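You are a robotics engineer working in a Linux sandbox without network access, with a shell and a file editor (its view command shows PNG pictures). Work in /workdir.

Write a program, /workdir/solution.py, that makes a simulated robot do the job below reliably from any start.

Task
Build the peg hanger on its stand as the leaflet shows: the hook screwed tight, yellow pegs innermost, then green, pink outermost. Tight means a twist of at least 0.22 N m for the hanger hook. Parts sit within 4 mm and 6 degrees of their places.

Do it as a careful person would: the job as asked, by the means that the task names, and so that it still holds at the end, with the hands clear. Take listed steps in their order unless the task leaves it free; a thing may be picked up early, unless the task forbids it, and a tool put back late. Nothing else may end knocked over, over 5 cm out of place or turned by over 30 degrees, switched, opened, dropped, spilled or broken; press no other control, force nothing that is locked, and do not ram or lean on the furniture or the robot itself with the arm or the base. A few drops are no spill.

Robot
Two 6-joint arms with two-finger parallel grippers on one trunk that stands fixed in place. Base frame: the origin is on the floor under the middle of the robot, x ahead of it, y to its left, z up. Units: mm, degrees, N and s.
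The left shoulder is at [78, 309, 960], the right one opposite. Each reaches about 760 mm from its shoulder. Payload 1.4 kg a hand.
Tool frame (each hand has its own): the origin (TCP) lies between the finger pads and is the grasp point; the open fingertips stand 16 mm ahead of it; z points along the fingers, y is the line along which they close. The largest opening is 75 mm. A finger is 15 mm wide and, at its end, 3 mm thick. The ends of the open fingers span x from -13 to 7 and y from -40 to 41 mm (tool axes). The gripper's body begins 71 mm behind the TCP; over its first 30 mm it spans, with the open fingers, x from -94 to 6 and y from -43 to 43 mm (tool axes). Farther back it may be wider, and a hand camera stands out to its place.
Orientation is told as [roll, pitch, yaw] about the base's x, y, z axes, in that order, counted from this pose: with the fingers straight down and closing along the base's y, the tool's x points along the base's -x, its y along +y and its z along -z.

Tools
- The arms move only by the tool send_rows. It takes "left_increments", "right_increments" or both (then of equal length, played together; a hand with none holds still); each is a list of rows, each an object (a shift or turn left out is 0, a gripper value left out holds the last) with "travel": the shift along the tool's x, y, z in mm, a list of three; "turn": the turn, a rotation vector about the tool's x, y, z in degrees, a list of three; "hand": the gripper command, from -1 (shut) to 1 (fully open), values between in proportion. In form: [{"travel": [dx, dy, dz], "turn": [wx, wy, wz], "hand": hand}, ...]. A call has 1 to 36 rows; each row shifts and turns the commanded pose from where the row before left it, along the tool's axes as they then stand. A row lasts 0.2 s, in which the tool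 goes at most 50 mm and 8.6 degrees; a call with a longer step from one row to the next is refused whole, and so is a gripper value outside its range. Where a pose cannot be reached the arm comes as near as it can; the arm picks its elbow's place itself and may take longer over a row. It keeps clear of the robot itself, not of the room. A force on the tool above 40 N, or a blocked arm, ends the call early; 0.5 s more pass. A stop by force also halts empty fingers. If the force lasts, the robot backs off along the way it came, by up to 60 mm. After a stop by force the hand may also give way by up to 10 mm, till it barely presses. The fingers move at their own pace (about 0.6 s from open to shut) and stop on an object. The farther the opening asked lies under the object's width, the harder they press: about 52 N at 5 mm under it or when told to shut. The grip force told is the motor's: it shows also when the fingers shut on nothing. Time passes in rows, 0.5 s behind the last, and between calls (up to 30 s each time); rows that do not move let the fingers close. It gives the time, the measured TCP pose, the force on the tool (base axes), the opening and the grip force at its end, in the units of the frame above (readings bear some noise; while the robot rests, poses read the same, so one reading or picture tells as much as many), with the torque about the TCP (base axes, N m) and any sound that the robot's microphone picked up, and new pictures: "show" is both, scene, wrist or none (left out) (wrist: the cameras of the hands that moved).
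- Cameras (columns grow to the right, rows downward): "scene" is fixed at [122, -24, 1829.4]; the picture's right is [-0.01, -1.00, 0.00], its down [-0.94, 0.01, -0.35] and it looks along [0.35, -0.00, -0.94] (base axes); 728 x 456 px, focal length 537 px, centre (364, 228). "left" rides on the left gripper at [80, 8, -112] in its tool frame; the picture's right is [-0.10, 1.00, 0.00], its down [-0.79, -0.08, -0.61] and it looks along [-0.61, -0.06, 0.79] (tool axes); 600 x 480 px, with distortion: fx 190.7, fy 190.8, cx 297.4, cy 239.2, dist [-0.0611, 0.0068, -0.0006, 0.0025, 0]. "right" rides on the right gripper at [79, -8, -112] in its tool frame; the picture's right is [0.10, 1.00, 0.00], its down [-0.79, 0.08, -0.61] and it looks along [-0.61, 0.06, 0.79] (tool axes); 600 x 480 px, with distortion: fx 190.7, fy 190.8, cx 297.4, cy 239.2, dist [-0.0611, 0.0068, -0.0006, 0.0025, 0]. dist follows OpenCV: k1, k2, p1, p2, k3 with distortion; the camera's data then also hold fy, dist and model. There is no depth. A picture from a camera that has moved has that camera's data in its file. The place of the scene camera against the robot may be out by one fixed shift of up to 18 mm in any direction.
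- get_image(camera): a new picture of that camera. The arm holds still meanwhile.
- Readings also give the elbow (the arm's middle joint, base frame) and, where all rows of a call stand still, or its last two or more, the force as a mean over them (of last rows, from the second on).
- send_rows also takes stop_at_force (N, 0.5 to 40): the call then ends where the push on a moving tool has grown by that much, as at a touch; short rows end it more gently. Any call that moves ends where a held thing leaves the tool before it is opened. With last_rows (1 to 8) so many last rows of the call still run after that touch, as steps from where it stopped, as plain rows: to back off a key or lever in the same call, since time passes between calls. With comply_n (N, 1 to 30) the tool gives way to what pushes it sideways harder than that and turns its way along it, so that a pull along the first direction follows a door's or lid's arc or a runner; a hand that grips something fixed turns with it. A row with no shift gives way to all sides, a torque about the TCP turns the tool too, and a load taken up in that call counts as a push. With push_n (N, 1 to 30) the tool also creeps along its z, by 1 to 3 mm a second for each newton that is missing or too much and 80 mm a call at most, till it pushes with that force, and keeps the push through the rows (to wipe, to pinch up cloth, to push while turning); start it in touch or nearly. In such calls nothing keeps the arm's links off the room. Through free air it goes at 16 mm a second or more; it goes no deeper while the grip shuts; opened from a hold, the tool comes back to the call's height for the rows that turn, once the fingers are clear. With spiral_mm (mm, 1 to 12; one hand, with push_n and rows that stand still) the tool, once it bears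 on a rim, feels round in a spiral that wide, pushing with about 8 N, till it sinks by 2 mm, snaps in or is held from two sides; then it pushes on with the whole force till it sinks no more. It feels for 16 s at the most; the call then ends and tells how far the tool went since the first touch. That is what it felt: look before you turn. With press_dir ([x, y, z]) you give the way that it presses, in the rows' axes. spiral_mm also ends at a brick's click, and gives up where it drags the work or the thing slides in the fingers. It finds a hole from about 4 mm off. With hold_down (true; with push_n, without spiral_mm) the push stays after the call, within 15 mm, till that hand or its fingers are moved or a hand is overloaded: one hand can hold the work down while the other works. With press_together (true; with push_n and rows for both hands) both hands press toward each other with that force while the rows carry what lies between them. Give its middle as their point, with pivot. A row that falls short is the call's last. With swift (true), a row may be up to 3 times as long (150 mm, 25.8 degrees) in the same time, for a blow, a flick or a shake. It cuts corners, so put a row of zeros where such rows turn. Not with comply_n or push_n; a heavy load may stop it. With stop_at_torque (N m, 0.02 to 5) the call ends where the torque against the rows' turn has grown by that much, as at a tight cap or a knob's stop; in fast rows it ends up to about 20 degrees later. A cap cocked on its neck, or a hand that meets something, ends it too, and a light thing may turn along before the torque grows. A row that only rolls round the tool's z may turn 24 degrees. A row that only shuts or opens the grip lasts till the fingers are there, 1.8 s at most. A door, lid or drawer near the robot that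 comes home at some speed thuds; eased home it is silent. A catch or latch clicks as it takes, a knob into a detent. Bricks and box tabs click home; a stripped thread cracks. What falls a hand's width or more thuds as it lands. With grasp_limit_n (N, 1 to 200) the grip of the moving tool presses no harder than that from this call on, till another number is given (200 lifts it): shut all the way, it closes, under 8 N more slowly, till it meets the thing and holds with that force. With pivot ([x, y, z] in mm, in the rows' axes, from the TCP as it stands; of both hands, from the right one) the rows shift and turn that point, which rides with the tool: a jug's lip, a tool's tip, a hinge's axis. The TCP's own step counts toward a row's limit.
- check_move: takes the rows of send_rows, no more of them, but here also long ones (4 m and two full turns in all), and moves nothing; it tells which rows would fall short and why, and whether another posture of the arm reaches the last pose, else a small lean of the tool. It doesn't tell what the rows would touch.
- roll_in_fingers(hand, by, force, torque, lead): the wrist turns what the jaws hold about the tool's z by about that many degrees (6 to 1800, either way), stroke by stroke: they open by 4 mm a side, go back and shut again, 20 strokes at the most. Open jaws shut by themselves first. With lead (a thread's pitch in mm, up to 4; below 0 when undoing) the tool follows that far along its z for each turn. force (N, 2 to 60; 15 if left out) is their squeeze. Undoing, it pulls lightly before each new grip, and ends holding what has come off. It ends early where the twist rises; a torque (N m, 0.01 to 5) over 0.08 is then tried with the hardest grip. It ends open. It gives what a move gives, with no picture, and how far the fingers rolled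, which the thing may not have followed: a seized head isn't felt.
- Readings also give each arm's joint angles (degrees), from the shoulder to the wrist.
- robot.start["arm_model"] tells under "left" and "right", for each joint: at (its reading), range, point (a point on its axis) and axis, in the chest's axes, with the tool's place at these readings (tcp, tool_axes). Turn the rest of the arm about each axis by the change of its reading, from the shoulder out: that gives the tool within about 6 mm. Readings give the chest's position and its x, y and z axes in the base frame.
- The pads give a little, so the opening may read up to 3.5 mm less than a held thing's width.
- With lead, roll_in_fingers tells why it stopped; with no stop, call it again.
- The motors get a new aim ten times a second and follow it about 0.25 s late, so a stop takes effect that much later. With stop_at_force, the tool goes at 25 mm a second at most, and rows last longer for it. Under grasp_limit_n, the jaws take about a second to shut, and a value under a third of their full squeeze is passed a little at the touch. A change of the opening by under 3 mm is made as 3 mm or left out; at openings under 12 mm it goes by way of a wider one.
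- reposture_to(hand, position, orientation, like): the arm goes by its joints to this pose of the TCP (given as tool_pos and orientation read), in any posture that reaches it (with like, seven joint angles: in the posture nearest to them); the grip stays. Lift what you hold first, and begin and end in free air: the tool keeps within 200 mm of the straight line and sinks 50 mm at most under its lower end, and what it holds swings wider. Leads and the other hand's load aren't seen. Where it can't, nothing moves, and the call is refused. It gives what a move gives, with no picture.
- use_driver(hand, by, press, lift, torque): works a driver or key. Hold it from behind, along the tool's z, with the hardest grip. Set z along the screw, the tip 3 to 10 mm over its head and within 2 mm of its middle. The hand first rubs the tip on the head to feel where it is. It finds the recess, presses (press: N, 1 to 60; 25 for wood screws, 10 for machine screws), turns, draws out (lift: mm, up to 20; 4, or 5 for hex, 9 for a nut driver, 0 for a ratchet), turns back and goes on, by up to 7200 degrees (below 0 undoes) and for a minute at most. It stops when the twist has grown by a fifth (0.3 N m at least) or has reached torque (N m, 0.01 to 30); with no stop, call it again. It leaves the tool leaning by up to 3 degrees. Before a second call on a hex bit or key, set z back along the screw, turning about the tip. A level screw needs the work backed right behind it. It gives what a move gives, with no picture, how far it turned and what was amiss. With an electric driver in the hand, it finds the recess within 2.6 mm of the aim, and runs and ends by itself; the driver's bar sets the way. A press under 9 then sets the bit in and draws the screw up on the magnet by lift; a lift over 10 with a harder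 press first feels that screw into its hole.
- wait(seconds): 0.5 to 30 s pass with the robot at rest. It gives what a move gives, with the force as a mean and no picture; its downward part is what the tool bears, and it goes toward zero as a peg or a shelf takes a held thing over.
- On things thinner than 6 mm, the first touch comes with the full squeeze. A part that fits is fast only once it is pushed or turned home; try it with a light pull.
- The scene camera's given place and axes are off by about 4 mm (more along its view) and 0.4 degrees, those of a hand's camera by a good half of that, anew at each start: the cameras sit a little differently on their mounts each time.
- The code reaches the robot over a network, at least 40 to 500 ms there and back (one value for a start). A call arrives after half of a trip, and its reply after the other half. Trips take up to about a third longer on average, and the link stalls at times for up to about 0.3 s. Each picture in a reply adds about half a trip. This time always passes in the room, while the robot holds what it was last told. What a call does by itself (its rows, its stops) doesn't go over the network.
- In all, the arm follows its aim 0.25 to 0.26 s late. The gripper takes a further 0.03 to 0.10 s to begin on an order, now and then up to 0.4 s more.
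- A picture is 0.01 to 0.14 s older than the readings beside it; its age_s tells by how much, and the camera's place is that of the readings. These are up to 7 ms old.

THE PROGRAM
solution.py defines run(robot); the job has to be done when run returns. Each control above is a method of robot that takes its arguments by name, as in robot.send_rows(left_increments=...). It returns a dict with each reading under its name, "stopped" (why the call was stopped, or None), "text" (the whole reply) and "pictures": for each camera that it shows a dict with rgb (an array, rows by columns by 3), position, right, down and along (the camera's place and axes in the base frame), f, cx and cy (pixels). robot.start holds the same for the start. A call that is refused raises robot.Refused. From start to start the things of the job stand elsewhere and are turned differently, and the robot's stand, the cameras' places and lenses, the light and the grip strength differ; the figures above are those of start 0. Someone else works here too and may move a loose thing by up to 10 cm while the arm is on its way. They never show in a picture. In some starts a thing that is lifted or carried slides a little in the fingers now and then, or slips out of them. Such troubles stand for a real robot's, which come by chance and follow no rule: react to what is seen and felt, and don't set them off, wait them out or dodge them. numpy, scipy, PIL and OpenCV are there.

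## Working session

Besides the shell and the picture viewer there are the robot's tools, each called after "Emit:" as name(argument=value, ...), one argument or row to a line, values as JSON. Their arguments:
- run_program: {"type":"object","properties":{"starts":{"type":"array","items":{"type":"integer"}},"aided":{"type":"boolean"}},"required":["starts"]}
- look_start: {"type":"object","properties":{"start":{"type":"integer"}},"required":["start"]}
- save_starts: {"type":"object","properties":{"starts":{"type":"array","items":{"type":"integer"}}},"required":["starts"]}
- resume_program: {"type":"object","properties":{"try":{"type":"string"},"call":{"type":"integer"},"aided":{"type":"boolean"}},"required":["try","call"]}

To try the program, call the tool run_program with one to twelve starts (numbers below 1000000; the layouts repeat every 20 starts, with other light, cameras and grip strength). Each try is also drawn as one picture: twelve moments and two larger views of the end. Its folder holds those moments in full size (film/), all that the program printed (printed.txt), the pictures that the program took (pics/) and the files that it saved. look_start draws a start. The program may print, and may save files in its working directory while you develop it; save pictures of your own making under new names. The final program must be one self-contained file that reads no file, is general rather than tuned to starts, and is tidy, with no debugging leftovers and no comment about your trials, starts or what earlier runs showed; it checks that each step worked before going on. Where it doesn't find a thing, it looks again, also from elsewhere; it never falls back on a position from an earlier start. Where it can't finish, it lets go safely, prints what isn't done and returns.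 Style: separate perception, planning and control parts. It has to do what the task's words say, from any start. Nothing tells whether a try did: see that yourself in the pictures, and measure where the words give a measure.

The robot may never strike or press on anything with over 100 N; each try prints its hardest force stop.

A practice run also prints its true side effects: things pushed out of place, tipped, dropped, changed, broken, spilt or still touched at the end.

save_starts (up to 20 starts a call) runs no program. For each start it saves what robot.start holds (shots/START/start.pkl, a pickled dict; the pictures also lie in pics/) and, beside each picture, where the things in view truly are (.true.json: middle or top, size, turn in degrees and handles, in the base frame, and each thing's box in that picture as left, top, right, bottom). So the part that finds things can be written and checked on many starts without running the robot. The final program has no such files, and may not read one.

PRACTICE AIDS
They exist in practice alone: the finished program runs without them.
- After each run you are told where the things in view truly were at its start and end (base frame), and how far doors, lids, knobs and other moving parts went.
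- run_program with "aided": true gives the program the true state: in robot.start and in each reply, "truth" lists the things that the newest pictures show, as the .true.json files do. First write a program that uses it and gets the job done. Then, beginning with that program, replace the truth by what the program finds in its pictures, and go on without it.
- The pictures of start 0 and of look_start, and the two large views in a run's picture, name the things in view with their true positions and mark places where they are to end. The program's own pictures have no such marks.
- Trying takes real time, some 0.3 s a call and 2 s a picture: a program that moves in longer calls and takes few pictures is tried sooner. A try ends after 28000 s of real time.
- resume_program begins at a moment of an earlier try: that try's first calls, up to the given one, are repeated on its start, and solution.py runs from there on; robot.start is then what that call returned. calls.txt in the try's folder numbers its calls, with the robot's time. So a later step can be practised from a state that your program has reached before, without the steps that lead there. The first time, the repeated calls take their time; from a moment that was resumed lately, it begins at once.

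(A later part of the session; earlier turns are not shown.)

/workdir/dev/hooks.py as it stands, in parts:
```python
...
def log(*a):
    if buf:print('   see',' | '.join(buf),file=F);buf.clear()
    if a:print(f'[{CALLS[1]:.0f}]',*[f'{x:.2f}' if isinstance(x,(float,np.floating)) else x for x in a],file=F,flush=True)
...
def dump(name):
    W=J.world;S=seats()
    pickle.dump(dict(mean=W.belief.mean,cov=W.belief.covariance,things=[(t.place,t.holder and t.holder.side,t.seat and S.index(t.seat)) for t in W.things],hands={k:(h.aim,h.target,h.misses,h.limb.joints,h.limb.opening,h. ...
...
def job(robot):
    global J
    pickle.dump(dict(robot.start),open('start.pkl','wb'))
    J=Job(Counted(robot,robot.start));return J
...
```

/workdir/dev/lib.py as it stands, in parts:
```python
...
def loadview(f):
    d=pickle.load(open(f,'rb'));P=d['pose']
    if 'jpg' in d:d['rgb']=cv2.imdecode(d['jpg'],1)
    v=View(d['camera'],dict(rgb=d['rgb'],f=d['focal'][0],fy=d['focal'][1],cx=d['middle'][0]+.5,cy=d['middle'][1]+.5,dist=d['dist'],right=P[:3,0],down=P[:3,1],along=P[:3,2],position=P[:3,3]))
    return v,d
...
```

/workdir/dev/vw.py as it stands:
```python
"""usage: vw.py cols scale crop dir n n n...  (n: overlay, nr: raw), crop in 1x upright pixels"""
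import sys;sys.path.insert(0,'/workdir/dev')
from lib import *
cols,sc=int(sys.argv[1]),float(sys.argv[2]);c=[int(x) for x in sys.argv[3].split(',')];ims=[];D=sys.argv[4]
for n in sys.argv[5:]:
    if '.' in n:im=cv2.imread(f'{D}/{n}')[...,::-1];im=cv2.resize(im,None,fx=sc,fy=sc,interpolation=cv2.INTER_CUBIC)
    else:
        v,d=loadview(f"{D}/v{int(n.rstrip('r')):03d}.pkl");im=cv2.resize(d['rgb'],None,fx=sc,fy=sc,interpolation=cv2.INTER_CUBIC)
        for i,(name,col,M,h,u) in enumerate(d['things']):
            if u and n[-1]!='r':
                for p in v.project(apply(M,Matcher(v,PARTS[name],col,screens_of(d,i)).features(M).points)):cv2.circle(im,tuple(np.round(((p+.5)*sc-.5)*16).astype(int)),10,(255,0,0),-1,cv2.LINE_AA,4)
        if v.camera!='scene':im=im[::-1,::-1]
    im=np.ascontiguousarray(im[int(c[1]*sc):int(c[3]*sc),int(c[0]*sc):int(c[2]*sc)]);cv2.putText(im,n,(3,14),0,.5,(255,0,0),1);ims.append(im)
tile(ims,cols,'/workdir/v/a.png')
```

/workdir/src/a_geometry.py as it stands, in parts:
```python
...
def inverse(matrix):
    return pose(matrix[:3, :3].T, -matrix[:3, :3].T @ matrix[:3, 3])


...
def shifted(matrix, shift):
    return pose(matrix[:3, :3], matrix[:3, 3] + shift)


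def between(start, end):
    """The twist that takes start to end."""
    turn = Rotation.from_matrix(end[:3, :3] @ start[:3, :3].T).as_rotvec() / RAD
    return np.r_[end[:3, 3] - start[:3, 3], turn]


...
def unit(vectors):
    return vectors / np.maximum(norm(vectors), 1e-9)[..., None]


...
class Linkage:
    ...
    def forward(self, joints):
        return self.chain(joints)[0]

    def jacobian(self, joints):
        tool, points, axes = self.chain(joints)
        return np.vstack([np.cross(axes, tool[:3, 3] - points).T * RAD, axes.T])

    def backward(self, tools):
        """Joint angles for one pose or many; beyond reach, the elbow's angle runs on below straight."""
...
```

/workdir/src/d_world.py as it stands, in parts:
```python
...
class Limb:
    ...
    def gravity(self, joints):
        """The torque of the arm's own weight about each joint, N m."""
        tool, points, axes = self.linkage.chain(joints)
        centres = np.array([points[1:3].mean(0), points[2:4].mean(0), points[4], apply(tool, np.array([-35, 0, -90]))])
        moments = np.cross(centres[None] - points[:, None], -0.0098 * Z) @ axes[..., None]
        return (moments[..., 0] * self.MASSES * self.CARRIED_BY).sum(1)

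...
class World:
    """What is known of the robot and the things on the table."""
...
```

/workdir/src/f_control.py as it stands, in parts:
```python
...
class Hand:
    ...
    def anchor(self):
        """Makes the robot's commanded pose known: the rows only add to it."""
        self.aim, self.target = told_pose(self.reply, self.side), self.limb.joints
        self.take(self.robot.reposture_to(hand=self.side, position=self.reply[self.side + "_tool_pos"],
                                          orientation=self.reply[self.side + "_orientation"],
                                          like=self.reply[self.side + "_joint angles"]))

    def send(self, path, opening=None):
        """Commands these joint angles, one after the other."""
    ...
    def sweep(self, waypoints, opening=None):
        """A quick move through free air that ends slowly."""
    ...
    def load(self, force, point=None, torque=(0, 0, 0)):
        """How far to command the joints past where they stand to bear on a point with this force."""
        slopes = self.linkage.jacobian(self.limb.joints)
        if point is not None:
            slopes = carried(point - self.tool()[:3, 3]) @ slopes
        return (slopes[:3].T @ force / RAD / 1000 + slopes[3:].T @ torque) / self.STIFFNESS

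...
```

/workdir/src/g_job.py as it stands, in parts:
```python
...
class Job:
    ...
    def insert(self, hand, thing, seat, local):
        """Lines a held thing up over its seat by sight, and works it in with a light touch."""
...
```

Emit:
run_program(
  starts=[20,25,26],
)

```text
start 20: the program ran to its end; ended at 451 s after 187 calls; force stops 0; side effects: none; picture: runs/017_start20/film.png
truly, at the start (base frame, mm): hanger hub middle [551.0, 158.0, 765.0], turned -94.0 degrees; hanger arm middle [414.0, 295.0, 761.0], turned -74.0 degrees; hanger arm middle [462.0, 308.0, 761.0], turned -74.0 degrees; hanger arm middle [510.0, 322.0, 761.0], turned -74.0 degrees; hanger arm middle [558.0, 336.0, 761.0], turned -74.0 degrees; hanging peg middle [510.0, -369.0, 797.0], turned -90.0 degrees; hanging peg middle [460.0, -231.0, 797.0], turned -90.0 degrees; hanging peg middle [460.0, -369.0, 797.0], turned -90.0 degrees; hanging peg middle [560.0, -369.0, 797.0], turned -90.0 degrees; hanging peg middle [460.0, -323.0, 797.0], turned -90.0 degrees; hanging peg middle [510.0, -277.0, 797.0], turned -90.0 degrees; hanging peg middle [560.0, -231.0, 797.0], turned -90.0 degrees; hanging peg middle [510.0, -231.0, 797.0], turned -90.0 degrees; hanging peg middle [560.0, -277.0, 797.0], turned -90.0 degrees; hanging peg middle [560.0, -323.0, 797.0], turned -90.0 degrees; hanging peg middle [460.0, -277.0, 797.0], turned -90.0 degrees
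truly, at the end (base frame, mm): hanger hub middle [535.0, 0.0, 850.0], turned -135.0 degrees; hanger arm middle [597.0, 63.0, 846.0], turned 45.0 degrees; hanger arm middle [473.0, 62.0, 846.0], turned 135.0 degrees; hanger arm middle [597.0, -62.0, 846.0], turned -45.0 degrees; hanger arm middle [473.0, -62.0, 846.0], turned -135.0 degrees; hanging peg middle [510.0, -369.0, 797.0], turned -90.0 degrees; hanging peg middle [460.0, -231.0, 797.0], turned -90.0 degrees; hanging peg middle [460.0, -369.0, 797.0], turned -90.0 degrees; hanging peg middle [560.0, -369.0, 797.0], turned -90.0 degrees; hanging peg middle [460.0, -323.0, 797.0], turned -90.0 degrees; hanging peg middle [510.0, -277.0, 797.0], turned -90.0 degrees; hanging peg middle [560.0, -231.0, 797.0], turned -90.0 degrees; hanging peg middle [510.0, -231.0, 797.0], turned -90.0 degrees; hanging peg middle [560.0, -277.0, 797.0], turned -90.0 degrees; hanging peg middle [560.0, -323.0, 797.0], turned -90.0 degrees; hanging peg middle [460.0, -277.0, 797.0], turned -90.0 degrees

start 25: the program ran to its end; ended at 507 s after 195 calls; force stops 0; side effects: none; picture: runs/017_start25/film.png
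truly, at the start (base frame, mm): hanger hub middle [651.0, 237.0, 765.0], turned -115.0 degrees; hanger arm middle [398.0, 186.0, 761.0], turned -54.0 degrees; hanger arm middle [438.0, 216.0, 761.0], turned -54.0 degrees; hanger arm middle [479.0, 245.0, 761.0], turned -54.0 degrees; hanger arm middle [519.0, 275.0, 761.0], turned -54.0 degrees; hanging peg middle [510.0, -369.0, 797.0], turned -90.0 degrees; hanging peg middle [460.0, -231.0, 797.0], turned -90.0 degrees; hanging peg middle [460.0, -369.0, 797.0], turned -90.0 degrees; hanging peg middle [560.0, -369.0, 797.0], turned -90.0 degrees; hanging peg middle [460.0, -323.0, 797.0], turned -90.0 degrees; hanging peg middle [510.0, -277.0, 797.0], turned -90.0 degrees; hanging peg middle [560.0, -231.0, 797.0], turned -90.0 degrees; hanging peg middle [510.0, -231.0, 797.0], turned -90.0 degrees; hanging peg middle [560.0, -277.0, 797.0], turned -90.0 degrees; hanging peg middle [560.0, -323.0, 797.0], turned -90.0 degrees; hanging peg middle [460.0, -277.0, 797.0], turned -90.0 degrees
truly, at the end (base frame, mm): hanger hub middle [535.0, 0.0, 850.0], turned -135.0 degrees; hanger arm middle [473.0, -63.0, 846.0], turned -135.0 degrees; hanger arm middle [597.0, 62.0, 846.0], turned 45.0 degrees; hanger arm middle [473.0, 62.0, 846.0], turned 135.0 degrees; hanger arm middle [597.0, -63.0, 846.0], turned -45.0 degrees; hanging peg middle [510.0, -369.0, 797.0], turned -90.0 degrees; hanging peg middle [460.0, -231.0, 797.0], turned -90.0 degrees; hanging peg middle [460.0, -369.0, 797.0], turned -90.0 degrees; hanging peg middle [560.0, -369.0, 797.0], turned -90.0 degrees; hanging peg middle [460.0, -323.0, 797.0], turned -90.0 degrees; hanging peg middle [510.0, -277.0, 797.0], turned -90.0 degrees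; hanging peg middle [560.0, -231.0, 797.0], turned -90.0 degrees; hanging peg middle [510.0, -231.0, 797.0], turned -90.0 degrees; hanging peg middle [560.0, -277.0, 797.0], turned -90.0 degrees; hanging peg middle [560.0, -323.0, 797.0], turned -90.0 degrees; hanging peg middle [460.0, -277.0, 797.0], turned -90.0 degrees

start 26: the program ran to its end; ended at 304 s after 133 calls; force stops 0; side effects: sock arm3 is still touched; picture: runs/017_start26/film.png
truly, at the start (base frame, mm): hanger hub middle [682.0, 204.0, 765.0], turned -54.0 degrees; hanger arm middle [413.0, 324.0, 761.0], turned -80.0 degrees; hanger arm middle [462.0, 332.0, 761.0], turned -80.0 degrees; hanger arm middle [511.0, 341.0, 761.0], turned -80.0 degrees; hanger arm middle [561.0, 349.0, 761.0], turned -80.0 degrees; hanging peg middle [510.0, -369.0, 797.0], turned -90.0 degrees; hanging peg middle [460.0, -231.0, 797.0], turned -90.0 degrees; hanging peg middle [460.0, -369.0, 797.0], turned -90.0 degrees; hanging peg middle [560.0, -369.0, 797.0], turned -90.0 degrees; hanging peg middle [460.0, -323.0, 797.0], turned -90.0 degrees; hanging peg middle [510.0, -277.0, 797.0], turned -90.0 degrees; hanging peg middle [560.0, -231.0, 797.0], turned -90.0 degrees; hanging peg middle [510.0, -231.0, 797.0], turned -90.0 degrees; hanging peg middle [560.0, -277.0, 797.0], turned -90.0 degrees; hanging peg middle [560.0, -323.0, 797.0], turned -90.0 degrees; hanging peg middle [460.0, -277.0, 797.0], turned -90.0 degrees
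truly, at the end (base frame, mm): hanger hub middle [537.0, 0.0, 852.0], turned -135.0 degrees; hanger arm middle [598.0, 62.0, 841.0], turned 45.0 degrees; hanger arm middle [461.0, 332.0, 761.0], turned -82.0 degrees; hanger arm middle [599.0, -62.0, 841.0], turned -45.0 degrees; hanger arm middle [552.0, 328.0, 802.0], turned -87.0 degrees; hanging peg middle [510.0, -369.0, 797.0], turned -90.0 degrees; hanging peg middle [460.0, -231.0, 797.0], turned -90.0 degrees; hanging peg middle [460.0, -369.0, 797.0], turned -90.0 degrees; hanging peg middle [560.0, -369.0, 797.0], turned -90.0 degrees; hanging peg middle [460.0, -323.0, 797.0], turned -90.0 degrees; hanging peg middle [510.0, -277.0, 797.0], turned -90.0 degrees; hanging peg middle [560.0, -231.0, 797.0], turned -90.0 degrees; hanging peg middle [510.0, -231.0, 797.0], turned -90.0 degrees; hanging peg middle [560.0, -277.0, 797.0], turned -90.0 degrees; hanging peg middle [560.0, -323.0, 797.0], turned -90.0 degrees; hanging peg middle [460.0, -277.0, 797.0], turned -90.0 degrees
Setback: no way to bring the blue arm to its place
Setback: no way to bring the blue arm to its place
Setback: no way to bring the blue arm to its place
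Setback: no way to bring the blue arm to its place
Setback: no way to bring the blue arm to its place
Setback: no way to bring the blue arm to its place
```

```bash
cd /workdir; for s in 20 25; do grep -E "PLAN|SETB|grip|PLACED|LAID|sink|DUMP" runs/017_start$s/log.txt | sed -n '/PLAN white/,$p' | cut -c1-150; echo; done; grep -vE "miss" runs/017_start26/log.txt | tail -48 | head -30 | cut -c1-170
```

```text
[65] PLAN white hub left -1.30 52 [547.19 156.94 740.03] [530.85  -0.65 825.41] True [ 0.28 -0.31 -0.91]
[80] grip [-1.95 -1.04 -1.05  0.43 -0.39  0.8 ]
[94] sink 0 [-0.43 -0.27  3.79] [0.4  0.72 0.23]
[98] sink 0 [-0.34  0.48 -0.3 ] [0.38 0.39 0.08]
[105] PLACED white hub [-0.14  0.3   0.34 -0.45 -0.11  0.32] [-0.14  0.3   0.34] 0.56
[105] DUMP hub call 42 real 58 cpu 12
[105] PLAN blue arm left -2.35 29.80 [507.61 321.75 775.99] [592.32 -63.17 863.03] True [ 0.44 -0.47 -0.76]
[121] grip [ 0.13 -1.23 -0.7   0.16  0.04  0.12]
[138] sink 0 [-0.67  0.23 16.11] [0.51 0.36 0.05]
[140] sink 0 [-0.69 -0.41 14.68] [0.41 0.42 0.02]
[143] sink 1 [-0.74 -0.07 11.8 ] [0.4  0.32 0.02]
[147] sink 0 [0.58 0.09 0.51] [-0.11  0.34 -0.09]
[154] PLACED blue arm [ 0.15  0.16 -0.73  1.95  0.76 -0.03] [-0.13  0.97  1.71] 5.75
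[154] PLAN blue arm left -4.83 29.80 [411.55 295.05 776.26] [400.    40.   759.48] False [-0.23 -0.41 -0.88]
[171] grip [-0.38 -0.91  0.57  0.03 -0.06  0.15]
[190] LAID blue arm [ 1.59  0.67  0.99 -1.21 -0.54  0.36]
[190] PLAN blue arm right -1.25 19.70 [401.59  40.67 760.46] [596.57  58.07 861.07] True [ 0.37  0.44 -0.82]
[216] grip [ 0.46 -0.26 -0.27 -0.81  0.31  0.42]
[236] sink 0 [-0.51 -0.   12.53] [-0.67  0.96  0.05]
[240] sink 0 [-0.22  0.57  1.53] [-0.32  0.8   0.02]
[246] PLACED blue arm [ 0.89  0.36 -0.58 -1.53  0.99  0.2 ] [ 0.69 -0.41  1.68] 7.74
[246] PLAN blue arm left -2.99 29.80 [555.5  333.95 775.94] [473.8  -63.71 869.95] True [ 0.64  0.27 -0.72]
[273] grip [ -2.07   2.09  11.03  -6.06 -17.45   3.22]
[273] PLAN blue arm left -4.84 27.80 [550.05 314.06 801.37] [ 360.   -200.    759.48] False [-0.04 -0.63 -0.78]
[298] LAID blue arm [ 3.43 -2.78  3.58 -0.2  -0.19  0.56]
[298] PLAN blue arm right -1.51 19.70 [ 363.43 -202.78  763.06] [473.57 -63.76 869.94] True [ 0.19  0.29 -0.94]
[329] grip [ 0.81  0.02 -0.58  0.76 -0.12 -0.22]
[367] sink 0 [ 4.19 -1.08 23.95] [-0.6   1.1  -0.14]
[370] sink 0 [ 1.98 -0.67 16.34] [-0.03  0.84 -0.26]
[372] sink 0 [ 1.83 -1.11 11.79] [-0.33  0.64 -0.17]
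[376] sink 0 [ 1.61 -0.5   3.41] [-0.11  0.6  -0.05]
[379] sink 0 [ 1.57 -0.39  3.54] [-0.19  0.49  0.05]
[382] sink 1 [ 1.37 -0.63  1.9 ] [-0.12  0.43 -0.09]
[388] PLACED blue arm [-1.49 -0.78  1.68  0.94 -1.06 -0.27] [-0.75 -0.56  3.43] 2.06
[388] PLAN blue arm left -2.52 29.80 [459.96 307.94 776.07] [470.47  61.2  863.16] True [ 0.11 -0.3  -0.95]
[412] grip [ 1.65  0.73  0.27 -0.47 -0.46  2.94]
[430] sink 0 [ 0.82  0.12 14.03] [0.02 0.49 0.01]
[432] sink 0 [ 0.39 -0.1   9.95] [0.28 0.51 0.16]
[436] sink 0 [0.52 0.05 1.26] [0.23 0.32 0.06]
[442] PLACED blue arm [-0.78  1.1   0.57 -2.41 -0.21  0.03] [-0.65 -0.03  2.89] 2.67
[442] DUMP arms call 186 real 238 cpu 32
[451] DUMP parked call 187 real 240 cpu 32

[72] PLAN white hub left -1.30 52 [640.9  236.94 739.92] [526.29   0.07 825.25] True [ 0.29 -0.3  -0.91]
[109] grip [-0.78  0.71  0.72 -0.6   0.14 -0.16]
[137] sink 0 [-0.34  0.19  3.07] [ 0.39  0.72 -0.09]
[141] sink 0 [0.09 0.22 0.02] [ 0.11  0.48 -0.1 ]
[150] PLACED white hub [-0.51 -0.19  0.04 -1.1   0.2   0.18] [-0.51 -0.19  0.04] 1.11
[150] DUMP hub call 55 real 77 cpu 12
[150] PLAN blue arm left -2.30 29.80 [512.17 275.21 775.81] [589.93 -61.99 863.2 ] True [ 0.45 -0.47 -0.76]
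[170] grip [ 0.32 -2.2   1.48 -0.   -0.06  0.48]
[197] sink 0 [-0.99 -0.24 12.03] [ 0.15  0.66 -0.23]
[201] sink 0 [-0.72  0.09  0.45] [-0.38  0.39 -0.14]
[209] PLACED blue arm [ 0.22  0.13 -1.    1.19  1.33  0.04] [-0.34  0.55  1.27] 6.14
[209] PLAN blue arm left -4.96 29.80 [431.54 216.43 775.92] [440.   -80.   759.48] False [ 0.18 -0.14 -0.97]
[250] grip [ 0.54 -2.77 -0.77 -0.47  0.23  4.01]
[272] LAID blue arm [ 3.96  1.43  1.66 -0.03 -0.73 -0.18]
[272] PLAN blue arm right -1.26 19.70 [443.96 -78.57 761.13] [592.86  59.47 861.52] True [ 0.36  0.45 -0.82]
[302] grip [-1.72  1.12 -0.85 -0.68 -0.74  0.27]
[326] sink 0 [-1.74  0.35 16.15] [-1.69  1.97  0.34]
[329] sink 0 [-1.35  0.07  6.98] [-0.01 -0.19 -0.14]
[334] sink 0 [-0.54 -0.28  1.69] [ 2.69 -1.55 -0.55]
[342] PLACED blue arm [-0.63 -1.13  0.73 -1.45  0.48 -0.07] [-0.87 -1.63  2.45] 7.23
[342] PLAN blue arm right -2.62 29.80 [391.46 186.53 776.03] [473.11 -62.35 869.68] True [ 0.51  0.24 -0.83]
[364] grip [ 0.19 -0.81 -0.36  0.07 -0.41  1.41]
[383] sink 0 [-4.14  0.82 22.23] [0.14 4.54 0.31]
[387] sink 0 [-5.01  0.63 20.93] [ 0.6  -0.04 -0.26]
[390] sink 1 [-5.7  0.4 21.2] [ 0.44 -0.31 -0.15]
[394] sink 2 [-5.41 -0.83 21.15] [ 0.37 -0.46  2.49]
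[398] sink 3 [-5.7  -0.07 21.16] [ 0.66 -0.53 -2.38]
[402] sink 4 [-2.95 -0.74 20.84] [ 0.43 -0.68 -0.24]
[406] sink 5 [-5.34 -0.83 20.7 ] [ 0.51 -0.64  0.13]
[410] sink 6 [-5.1  -2.89 20.68] [ 0.54 -0.5   4.65]
[415] sink 7 [ 0.04 -0.51 11.51] [ 0.07  0.6  -4.35]
[420] sink 0 [ 0.09 -0.43  0.86] [-0.43  0.19 -0.04]
[427] PLACED blue arm [ 0.42  1.62  2.19 -0.34  0.17 -0.41] [0.7  1.11 1.74] 2.11
[427] PLAN blue arm left -3.17 29.80 [471.43 245.32 776.17] [463.65  59.22 862.52] True [ 0.12 -0.21 -0.97]
[454] grip [ 2.07  0.33  0.11 -0.63  0.53  1.09]
[485] sink 0 [ 0.92  0.06 12.93] [ 0.08  0.4  -0.01]
[490] sink 0 [-0.21  0.29  1.01] [-0.05  0.17 -0.32]
[497] PLACED blue arm [-0.7   1.22 -0.27 -2.96 -0.61  0.16] [-0.26 -0.09  2.86] 2.26
[497] DUMP arms call 194 real 271 cpu 30
[506] DUMP parked call 195 real 274 cpu 30

[218] shut 19.10 19.70
   see #33 | stand 0.95/0.7 1.0 X1 | arm 0.86/0.6 0.9 X0
[221] grip [-0.95 -0.9  -1.4  -0.08 -0.45  0.48]
   see #34 | stand 0.70/0.3 4.8 X8 | hub 0.83/0.9 1.3 X7 | arm 0.80/0.5 0.1 X1
   see #35 | stand 0.59/0.4 0.4 X1 | hub 0.89/0.9 0.6 X3 | arm 0.81/0.6 1.7 X4
[233] hover [-3.19  1.08 23.89] [-0.87  0.58  0.1 ]
   see #36 | stand 0.74/0.4 0.3 X0 | hub 0.83/0.9 0.5 X4 | arm 0.86/0.6 0.5 X0
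[236] hover [ 0.84 -0.38 28.59] [-0.48  0.28 -0.01]
   see #37 | stand 0.66/0.5 0.9 X1 | hub 0.83/0.9 0.5 X3 | arm 0.86/0.4 0.9 X3
[240] sink 0 [-3.27 -0.17  9.87] [-0.98  1.26 -0.04]
   see #38 | stand 0.70/0.5 1.2 X3 | hub 0.68/0.8 0.5 X67 | arm 0.76/0.5 0.2 X1
[244] sink 0 [-2.55 -0.1   2.39] [ 2.55 -0.18 -0.48]
   see #39 | stand 0.62/0.6 1.3 X5 | hub 0.70/0.8 0.3 X6 | arm 0.73/0.4 0.1 X0
[247] sink 0 [-2.73 -0.21  2.53] [-1.04  0.36 -0.18]
   see #40 | stand 0.63/0.6 0.8 X2 | hub 0.72/0.8 0.2 X3 | arm 0.76/0.4 0.8 X1
[250] sink 1 [-2.7  -0.17  2.06] [-0.57  0.63 -0.22]
   see #41 | stand 0.59/0.6 0.6 X3 | hub 0.72/0.8 0.5 X6 | arm 0.74/0.5 0.2 X0
[253] sink 2 [-2.63  0.03  1.8 ] [-0.07  0.54  2.12]
[259] TEXT right ["right hand out of reach, approached as far as the arm can: row 7 (row 7: the arm can't take that pose from this posture; short by 29.0 mm and 2.0 degre
   see #42 | stand 0.72/0.5 2.4 X6 | hub 0.81/0.9 1.3 X3 | arm 0.78/0.8 2.8 X3
[259] PLACED blue arm [-1.2  -0.82  0.2  -1.64  1.1   0.53] [-1.17 -1.94  2.65] 7.57
[259] PLAN blue arm left -2.96 29.80 [558.99 348.83 775.71] [476.33 -61.78 869.24] True [ 0.64  0.27 -0.72]
   see #43 | arm 0.74/0.9 1.0 X3 | hook 0.85/1.0 1.0 X2 | arm 0.85/0.9 0.5 X2
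[276] pick [  4.04  14.03 -24.6    0.26  -0.48   0.19] [-0.04 -0.1   0.06  0.02 -0.06 -0.03]
   see #44 | arm 0.67/0.8 2.6 X8 | hook 0.83/1.0 2.8 X7 | arm 0.65/0.8 0.6 X37
[280] pick [-0.76  2.39  0.13 -0.3   0.44 -2.08] [ 0.35 -0.41  0.12 -0.37  0.23 -2.12]
   see #45 | arm 0.71/0.8 0.3 X1 | hook 0.82/1.0 1.2 X2 | arm 0.69/0.8 1.8 X14
[283] pick [-0.22  1.82  1.47  0.24 -0.09 -0.03] [-0.4  -0.43  0.11 -0.34  0.38 -2.31]
[285] shut 27.00 29.80
   see #46 | arm 0.67/0.8 2.1 X7
```

```bash
cd /workdir; grep -vE "miss" runs/017_start26/log.txt | tail -19 | head -3 | cut -c1-170; sed -n '/^\[246\] PLAN/,/^\[329\]/p' runs/017_start20/log.txt | cut -c1-170 | head -24;  grep -c TEXT runs/017*/log.txt; python dev/vw.py 4 1.5 150,120,450,400 runs/017_start26 43r 45r 46r 38r 43 45 46 38
```

```text
   see #46 | arm 0.67/0.8 2.1 X7
[288] grip [ 1.36  0.54 -1.31  0.01 -0.38  4.37]
[288] SETBACK no way to bring the blue arm to its place
[246] PLAN blue arm left -2.99 29.80 [555.5  333.95 775.94] [473.8  -63.71 869.95] True [ 0.64  0.27 -0.72]
[257]   miss sweep right [-2.42  0.57 -2.28 -0.06  0.08 -0.2 ] [0.11 0.38 2.64] [-55.   5.  95.  80.  90.   0.]
[263]   miss sweep left [ 1.26  0.28  1.11  0.09 -0.37 -0.19] [ 0.63 -0.5  -0.12] [  6.68  56.81  67.13  54.88 138.45  90.51]
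   see #41 | arm 0.74/0.9 0.5 X1 | hook 0.68/0.3 1.6 X3 | arm 0.73/0.9 0.4 X2
[263] pick [  2.44  13.34 -25.78   0.21  -0.34  -0.12] [-0.41 -0.12 -0.06 -0.02 -0.02 -0.08]
[267]   miss settle left [ 1.08  0.01  0.44  0.05 -0.53  0.15] [ 1.17 -0.37  0.46] [  5.14  58.93  69.62  48.34 138.37  88.07]
   see #42 | arm 0.67/0.8 1.8 X7 | hook - | arm 0.59/0.8 1.6 X7
[267] pick [ 0.74  0.    0.52 -0.06 -0.62  0.09] [-0.34  0.   -0.04 -0.06 -0.06 -0.19]
[270] shut 27.10 29.80
   see #43 | arm 0.84/0.8 15.4 X192
[273] grip [ -2.07   2.09  11.03  -6.06 -17.45   3.22]
[273] PLAN blue arm left -4.84 27.80 [550.05 314.06 801.37] [ 360.   -200.    759.48] False [-0.04 -0.63 -0.78]
[287]   miss sweep left [ 0.67 -1.15  0.11 -0.22 -0.17 -0.04] [ 0.86 -0.25  0.91] [ 53.18  59.    60.79  27.53  64.02 -32.62]
   see #44 | arm 0.84/0.8 0.4 X6
   see #45 | arm 0.88/1.0 3.4 X3
[298] LAID blue arm [ 3.43 -2.78  3.58 -0.2  -0.19  0.56]
[298] PLAN blue arm right -1.51 19.70 [ 363.43 -202.78  763.06] [473.57 -63.76 869.94] True [ 0.19  0.29 -0.94]
[312]   miss sweep left [-1.11  0.45 -2.6  -0.08  0.06  0.  ] [ 0.88 -0.04  1.11] [-55.   5.  95.  80.  90.   0.]
[318]   miss sweep right [-0.39  0.42 -1.63  0.08 -0.27  0.17] [0.1  0.43 1.82] [ 22.4   24.99 119.1   38.16 124.03 100.15]
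   see #46 | peg 0.79/0.5 2.3 X2 | peg 0.76/0.3 0.8 X6 | arm 0.88/0.9 2.6 X3
[318] pick [  2.2   -5.92 -31.63   0.65   0.05   0.34] [ 0.55  1.83 -2.29  0.48  0.17  0.13]
[321]   miss settle right [-1.07 -1.26 -0.74 -0.08 -0.05 -0.13] [-0.11  0.6   1.08] [ 20.87  29.59 120.94  30.59 123.49  98.15]
   see #47 | peg 0.61/0.3 2.1 X9 | peg - | arm 0.83/0.9 1.5 X8
[321] pick [-1.5  -1.85  0.12 -0.2   0.2  -0.02] [ 1.06  1.99 -1.96  0.35  0.23  0.31]
runs/017_start20/log.txt:0
runs/017_start25/log.txt:0
runs/017_start26/log.txt:1
```

View /workdir/v/a.png

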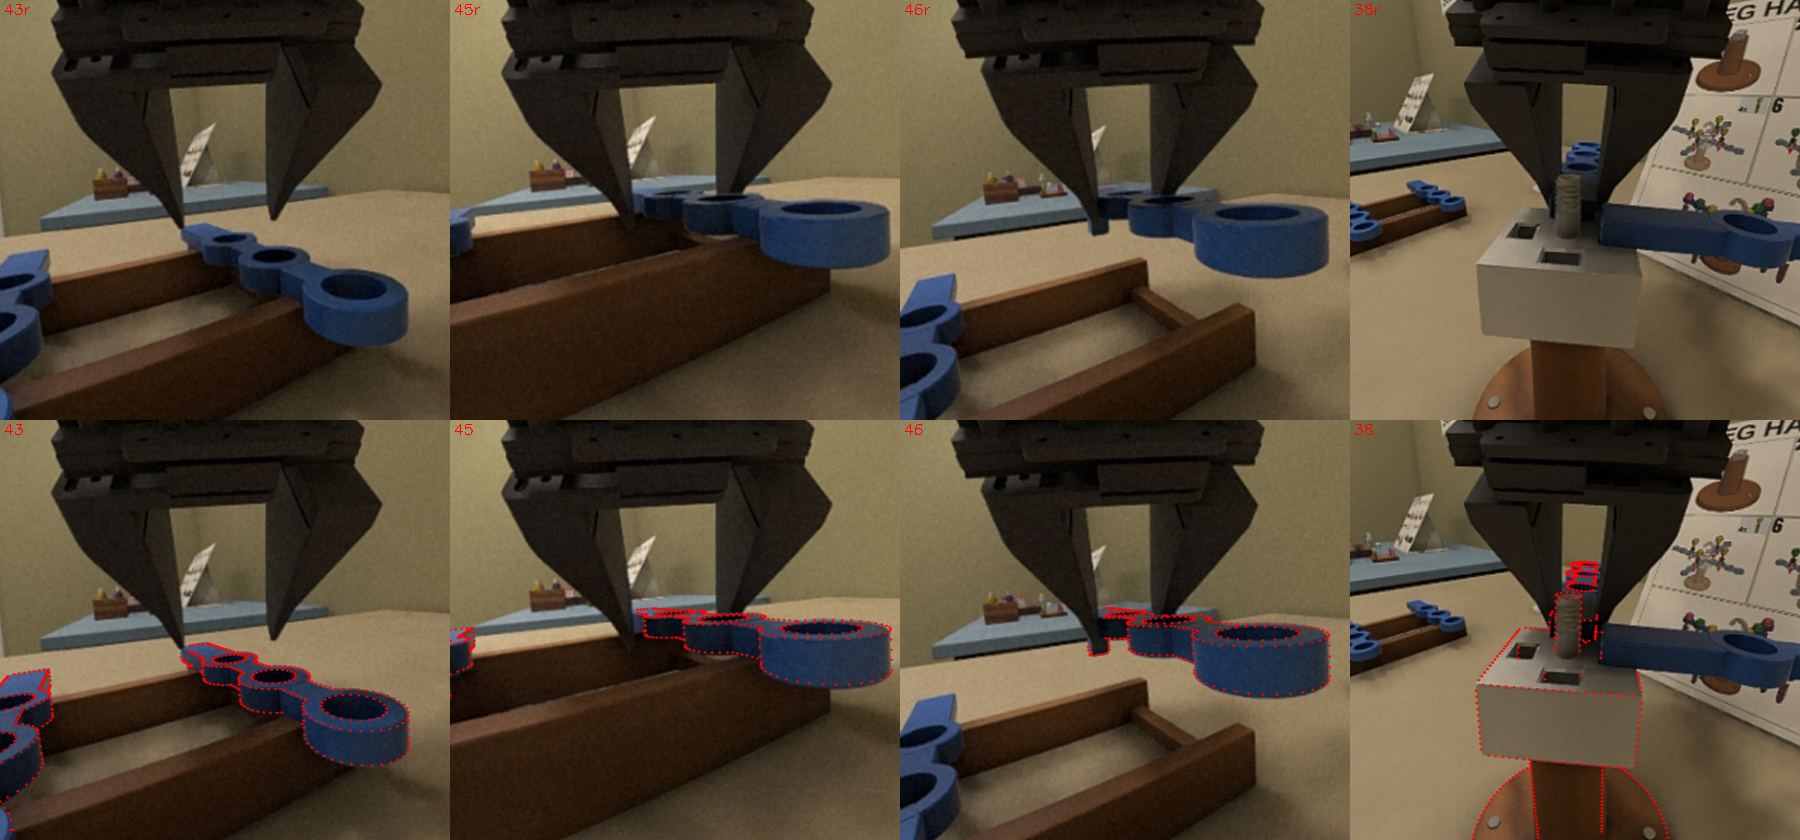

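```bash
cd /workdir; sed -n '/^\[221\] grip/,/^\[259\] PLACED/p' runs/017_start26/log.txt | grep -E "miss|TEXT" | cut -c1-700; echo; sed -n '/^\[329\] grip/,/^\[388\] PLACED/p' runs/017_start20/log.txt | grep -E "miss|hover|sink" | cut -c1-170;echo; sed -n '/^\[364\] grip/,/^\[427\] PLACED/p' runs/017_start25/log.txt | grep -E "miss|hover|see" | cut -c1-170
python - <<'EOF'
import re,numpy as np
np.set_printoptions(precision=1,suppress=True)
for s in (20,25,26):
    R=[]
    for l in open(f'/workdir/runs/017_start{s}/log.txt'):
        if ' miss ' in l:
            a=[np.array(x.split(),float) for x in re.findall(r'\[([^\]]*)\]',l)[1:]];R.append((l.split()[2],l.split()[3],*a))
    for side in('left','right'):
      for tag in('sweep','settle'):
        M=np.array([r[2] for r in R if r[:2]==(tag,side)]);T=np.array([r[3] for r in R if r[:2]==(tag,side)])
        print(s,side,tag,len(M),'miss sd',M.std(0),'mean',M.mean(0),'trim',T.mean(0),T.std(0))
EOF
```

```text
[228]   miss sweep right [-0.6   1.51 -4.69  0.17  0.04  0.03] [0.54 0.21 0.23] [ 29.18  60.45  36.82  49.33  76.85 -11.91]
[231]   miss settle right [ 2.68 -0.39  3.5   0.25 -0.41 -0.07] [ 0.28  0.88 -1.86] [ 29.61  60.82  37.82  48.48  77.38 -11.68]
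[233]   miss settle right [ 2.28  0.41  4.2   0.39 -0.69 -0.12] [ 1.49  0.71 -0.28] [ 29.61  60.82  37.82  48.48  77.38 -11.68]
[236]   miss settle right [-1.31 -0.96 -0.51  0.23 -0.44 -0.09] [2.51 0.9  1.59] [ 29.51  60.76  38.03  48.17  77.03 -11.58]
[259] TEXT right ["right hand out of reach, approached as far as the arm can: row 7 (row 7: the arm can't take that pose from this posture; short by 29.0 mm and 2.0 degrees)"]

[337]   miss sweep right [-1.7  -0.66 -6.38 -0.08  0.01  0.23] [0.19 0.69 4.95] [ 29.41  51.16  47.16  61.05  81.95 -10.63]
[340]   miss settle right [ 0.78  0.83  4.04  0.37 -0.86  0.11] [-0.58  0.4   2.1 ] [ 29.65  54.53  42.62  64.55  82.39 -10.89]
[343]   miss settle right [-2.02 -1.07 -3.46 -0.08 -0.2   0.04] [-0.22  0.77  3.98] [ 29.65  54.53  42.62  64.55  82.39 -10.89]
[343] hover [ 4.88  0.72 31.68] [ 4.96 -5.8   0.65]
[347]   miss settle right [-14.05  -7.63  48.49   0.63  -1.31   0.06] [-1.16  0.27  1.96] [30.35 70.17  2.38 96.79 84.07 -9.73]
[351]   miss settle right [-2.75 -1.23 48.19  2.07 -3.49  0.22] [-7.44 -3.16  9.  ] [30.35 70.17  2.38 96.79 84.07 -9.73]
[351] hover [36.44 -7.46  4.48] [-6.23  9.8   0.67]
[355]   miss settle right [ 7.27  2.94 -5.06  0.19 -0.2   0.06] [-8.53 -3.63  9.  ] [30.09 55.24 40.92 65.83 83.59 -9.02]
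[358]   miss settle right [ 3.27  2.64 -8.86 -0.01 -0.11  0.03] [-5.17 -2.26  9.  ] [30.09 55.24 40.92 65.83 83.59 -9.02]
[358] hover [ 6.1  -1.7  37.21] [ 0.03  0.73 -0.55]
[361]   miss settle right [ 1.97  1.97 -6.31  0.12 -0.48  0.16] [-3.73 -1.08  9.  ] [30.19 54.51 42.64 64.37 83.77 -9.54]
[364]   miss settle right [-0.03  0.97 -9.11 -0.06 -0.12  0.2 ] [-2.78 -0.16  9.  ] [30.19 54.51 42.64 64.37 83.77 -9.54]
[364] hover [ 1.35 -0.03 36.38] [ 0.07  0.13 -0.16]
[367] sink 0 [ 4.19 -1.08 23.95] [-0.6   1.1  -0.14]
[370] sink 0 [ 1.98 -0.67 16.34] [-0.03  0.84 -0.26]
[372] sink 0 [ 1.83 -1.11 11.79] [-0.33  0.64 -0.17]
[376] sink 0 [ 1.61 -0.5   3.41] [-0.11  0.6  -0.05]
[379] sink 0 [ 1.57 -0.39  3.54] [-0.19  0.49  0.05]
[382] sink 1 [ 1.37 -0.63  1.9 ] [-0.12  0.43 -0.09]

[371]   miss sweep right [-0.24  0.15 -0.42  0.09 -0.22  0.12] [0.71 0.42 1.7 ] [30.88 30.17 86.21 29.38 94.15 10.62]
   see #51 | stand 0.93/0.7 0.8 X6 | hub 0.66/0.7 0.4 X1 | arm 0.73/0.7 0.5 X1
[375]   miss settle right [ 0.92  0.71  1.48  0.52 -0.54  0.08] [0.62 0.51 1.5 ] [30.87 30.47 88.12 27.2  94.05 10.75]
[378]   miss settle right [-0.38  0.71  1.48  0.27 -0.31  0.07] [1.03 0.83 2.17] [30.87 30.47 88.12 27.2  94.05 10.75]
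   see #52 | stand 0.95/0.7 0.3 X6 | hub 0.75/0.6 1.0 X1 | arm 0.76/0.7 0.4 X1
[378] hover [ 0.21  0.94 25.64] [-0.48  0.27 -0.12]
   see #53 | stand 0.90/0.7 1.1 X5 | hub 0.74/0.6 3.1 X65 | arm 0.77/0.7 0.4 X1
   see #54 | stand 0.97/0.7 1.4 X4 | hub 0.74/0.5 1.5 X2 | arm 0.75/0.7 0.3 X1
   see #55 | stand 0.94/0.7 1.1 X4 | hub 0.72/0.6 0.7 X1 | arm 0.75/0.7 0.2 X0
   see #56 | stand 0.95/0.7 1.6 X3 | hub 0.75/0.6 0.1 X0 | arm 0.71/0.7 0.2 X2
   see #57 | stand 0.91/0.7 1.9 X4 | hub 0.67/0.6 0.2 X0 | arm 0.73/0.7 0.1 X0
   see #58 | stand 0.93/0.7 1.4 X4 | hub 0.82/0.6 1.2 X2 | arm 0.74/0.7 0.1 X1
   see #59 | stand 0.91/0.7 1.3 X3 | hub 0.69/0.6 1.2 X2 | arm 0.75/0.7 0.1 X1
   see #60 | stand 0.94/0.7 1.2 X3 | hub 0.78/0.5 0.6 X2 | arm 0.71/0.7 0.1 X2
   see #61 | stand 0.95/0.7 0.9 X2 | hub 0.78/0.5 0.3 X8 | arm 0.77/0.7 0.2 X1
   see #62 | stand 0.93/0.7 0.7 X2 | hub 0.76/0.5 0.1 X0 | arm 0.76/0.7 0.2 X1
   see #63 | stand 0.85/0.6 0.7 X2 | hub 0.53/0.6 1.3 X2 | arm 0.81/1.0 6.3 X5
20 left sweep 19 miss sd [1.  0.8 1.7 0.2 0.2 0.1] mean [-0.1  0.  -0.2  0.  -0.2 -0.1] trim [ 0.7 -0.3  0.8] [0.6 0.4 0.8]
20 left settle 11 miss sd [0.9 0.5 2.4 0.2 0.2 0.1] mean [ 0.7 -0.1  1.1 -0.1 -0.5 -0. ] trim [ 1.2 -0.6  1.4] [0.5 0.4 1.6]
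20 right sweep 11 miss sd [1.3 0.5 3.7 0.2 0.2 0.2] mean [-0.2  0.3 -0.7  0.  -0.2  0. ] trim [-0.1  0.2  1.8] [0.6 0.2 2.5]
20 right settle 14 miss sd [ 4.4  2.5 18.1  0.5  0.9  0.1] mean [-0.5 -0.2  5.3  0.3 -0.7  0.1] trim [-2.  -0.4  4.6] [3.  1.5 3.4]
25 left sweep 16 miss sd [1.3 0.9 1.5 0.2 0.3 0.1] mean [-0.5 -0.3  0.1 -0.1 -0.1  0.1] trim [ 0.5 -0.4  0.3] [0.8 0.4 0.8]
25 left settle 32 miss sd [1.7 0.9 5.  0.2 0.4 0.2] mean [ 0.2  0.1 -0.  -0.1 -0.2  0.1] trim [ 0.4 -0.6 -0.7] [1.3 0.6 3.3]
25 right sweep 10 miss sd [0.6 0.6 0.8 0.2 0.1 0.1] mean [ 0.2  0.3  0.2  0.  -0.2  0. ] trim [0.4 0.1 0.6] [0.2 0.1 0.6]
25 right settle 9 miss sd [0.8 0.9 2.5 0.2 0.2 0.1] mean [ 0.3  0.1  0.8  0.2 -0.2  0. ] trim [0.6 0.7 1.2] [0.3 0.2 0.9]
26 left sweep 14 miss sd [1.6 1.1 3.3 0.2 0.4 0.1] mean [-0.1  0.3 -0.8  0.1 -0.  -0. ] trim [ 0.6 -0.1  0.7] [0.6 0.4 1. ]
26 left settle 13 miss sd [1.2 0.8 1.9 0.3 0.5 0.1] mean [ 0.4 -0.1  1.4 -0.1 -0.4  0. ] trim [ 1. -0.  1.] [1.2 0.8 1.9]
26 right sweep 8 miss sd [1.8 1.5 4.5 0.2 0.4 0.2] mean [ 0.9  0.6 -2.   0.1 -0.  -0. ] trim [ 0.3 -0.   0.2] [0.4 0.1 0.3]
26 right settle 5 miss sd [1.4 1.  2.  0.1 0.1 0. ] mean [ 1.2  0.3  1.5  0.2 -0.5 -0.1] trim [ 1.2  0.6 -0.1] [0.8 0.4 1.1]
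```

```bash
cd /workdir; grep -n "" runs/017_start26/calls.txt | sed -n 108,120p | cut -c1-400; python - <<'EOF'
import sys;sys.path.insert(0,'/workdir/dev')
from lib import *
st=pickle.load(open('/workdir/runs/017_start26/start.pkl','rb'));W=World(st);K=W.limbs['right'].linkage
for n in (36,41,42):
    v,d=loadview(f'runs/017_start26/v{n:03d}.pkl');T=v.told@inverse(W.limbs['right'].mount);print(n,T[:3,3],K.backward(T))
q=np.array([ 29.51,60.76,38.03,48.17,77.03,-11.58]);T=K.forward(q)
for dz in (0,5,10,15,20,30):print(dz,K.backward(shifted(T,dz*Z)))
print(K.jacobian(q)[:3])
print(W.limbs['right'].gravity(q))
EOF
```

```text
108:108 252.9 s get_image
109:109 255.3 s send_rows
110:110 257.1 s send_rows
111:111 259.2 s send_rows
112:112 259.3 s get_image
113:113 267.6 s send_rows
114:114 269.4 s send_rows
115:115 275.9 s send_rows
116:116 276.0 s get_image
117:117 279.5 s send_rows
118:118 279.6 s get_image
119:119 282.6 s send_rows
120:120 282.7 s get_image
36 [562.4   18.97 888.02] [ 29.87  61.47  36.35  49.69  78.16 -10.55]
41 [558.53  21.08 859.76] [ 30.41  65.67  33.58  51.23  78.12 -13.15]
42 [551.25  13.76 907.56] [ 30.29  63.78  26.26  60.47  78.48 -13.59]
0 [ 29.51  60.76  38.03  48.17  77.03 -11.58]
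5 [ 29.51  61.03  36.37  49.56  77.03 -11.58]
10 [ 29.51  61.39  34.53  51.04  77.03 -11.58]
15 [ 29.51  61.87  32.45  52.64  77.03 -11.58]
20 [ 29.51  62.52  30.04  54.4   77.03 -11.58]
30 [ 29.51  64.78  23.27  58.91  77.03 -11.58]
[[ -5.55  -1.1   -3.06  -3.39   1.65  -0.55]
 [  8.8   -0.62  -1.73  -1.92  -2.36   0.53]
 [  0.   -10.04  -6.02  -1.63  -0.42   0.06]]
[ 0.   11.76  5.21  0.78  0.1  -0.01]
```

```bash
cd /workdir; cat > solution.py <<'EOF'
import sys;sys.path.insert(0,'/workdir/dev')
import hooks
from hooks import *
def run(robot):
    J=job(robot);W=J.world;D=[];R=np.random.default_rng(1)
    try:
        H=J.hands['right'];K=H.linkage;H.anchor();H.correct=lambda tag='':np.zeros(6)
        H.sweep([np.array([29.5,20,70,48,77,-11.])])
        for q in (np.array([29.5,52,42,48,77,-11.]),np.array([0,25,85,45,95,10.])):
          H.sweep([q]);T=K.forward(q)
          band=H.TREMOR_SIGNS*(H.FRICTION+H.FRICTION_PER_LOAD*np.abs(H.limb.gravity(q)))
          for rep in range(8):
            for name,sizes,hp in(('a',np.linspace(1.4,.6,8),1),('b',np.linspace(2,.6,12),1),('c',np.linspace(2.8,.6,14),1),('d',np.linspace(1.5,.7,7),2)):
                up=(1,-1)[rep%2];par=(1,-1)[rep//2%2]
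                q0=K.backward(shifted(T,np.r_[R.normal(size=2)*3,12*up]-8*unit(T[:3,3]*(1,1,0))))
                H.send([q0,q0])
                path=list(np.linspace(q0,q,4)[1:])
                sz=np.r_[[sizes[0]]*3,sizes];rows=[]
                for i,s in enumerate(sz):rows+=[path[min(i,2)]+band*s*par*(-1)**i]*hp
                H.send(rows+[q]);e=between(T,K.forward(H.limb.joints));D.append((q[1],name,up,par,e,H.limb.joints-q))
    except Exception:log(traceback.format_exc())
    pickle.dump(D,open('D.pkl','wb'))
EOF
cat > dev/t16.py <<'EOF'
import pickle,sys,glob,numpy as np
np.set_printoptions(precision=1,suppress=True,linewidth=200)
for f in sorted(glob.glob(f'/workdir/runs/{sys.argv[1]}*/D.pkl')):
    D=pickle.load(open(f,'rb'));print(f)
    for p in sorted({d[0] for d in D}):
        for n in sorted({d[1] for d in D}):
            S=[d for d in D if d[0]==p and d[1]==n];E=np.array([d[4] for d in S]);u=np.array([d[2] for d in S]);pa=np.array([d[3] for d in S])
            print(p,n,'mean',E.mean(0)[:3],'sd',E.std(0),'up',(E*u[:,None]).mean(0)[:3],'par',(E*pa[:,None]).mean(0)[:3])
EOF
```

```text
(no output)
```

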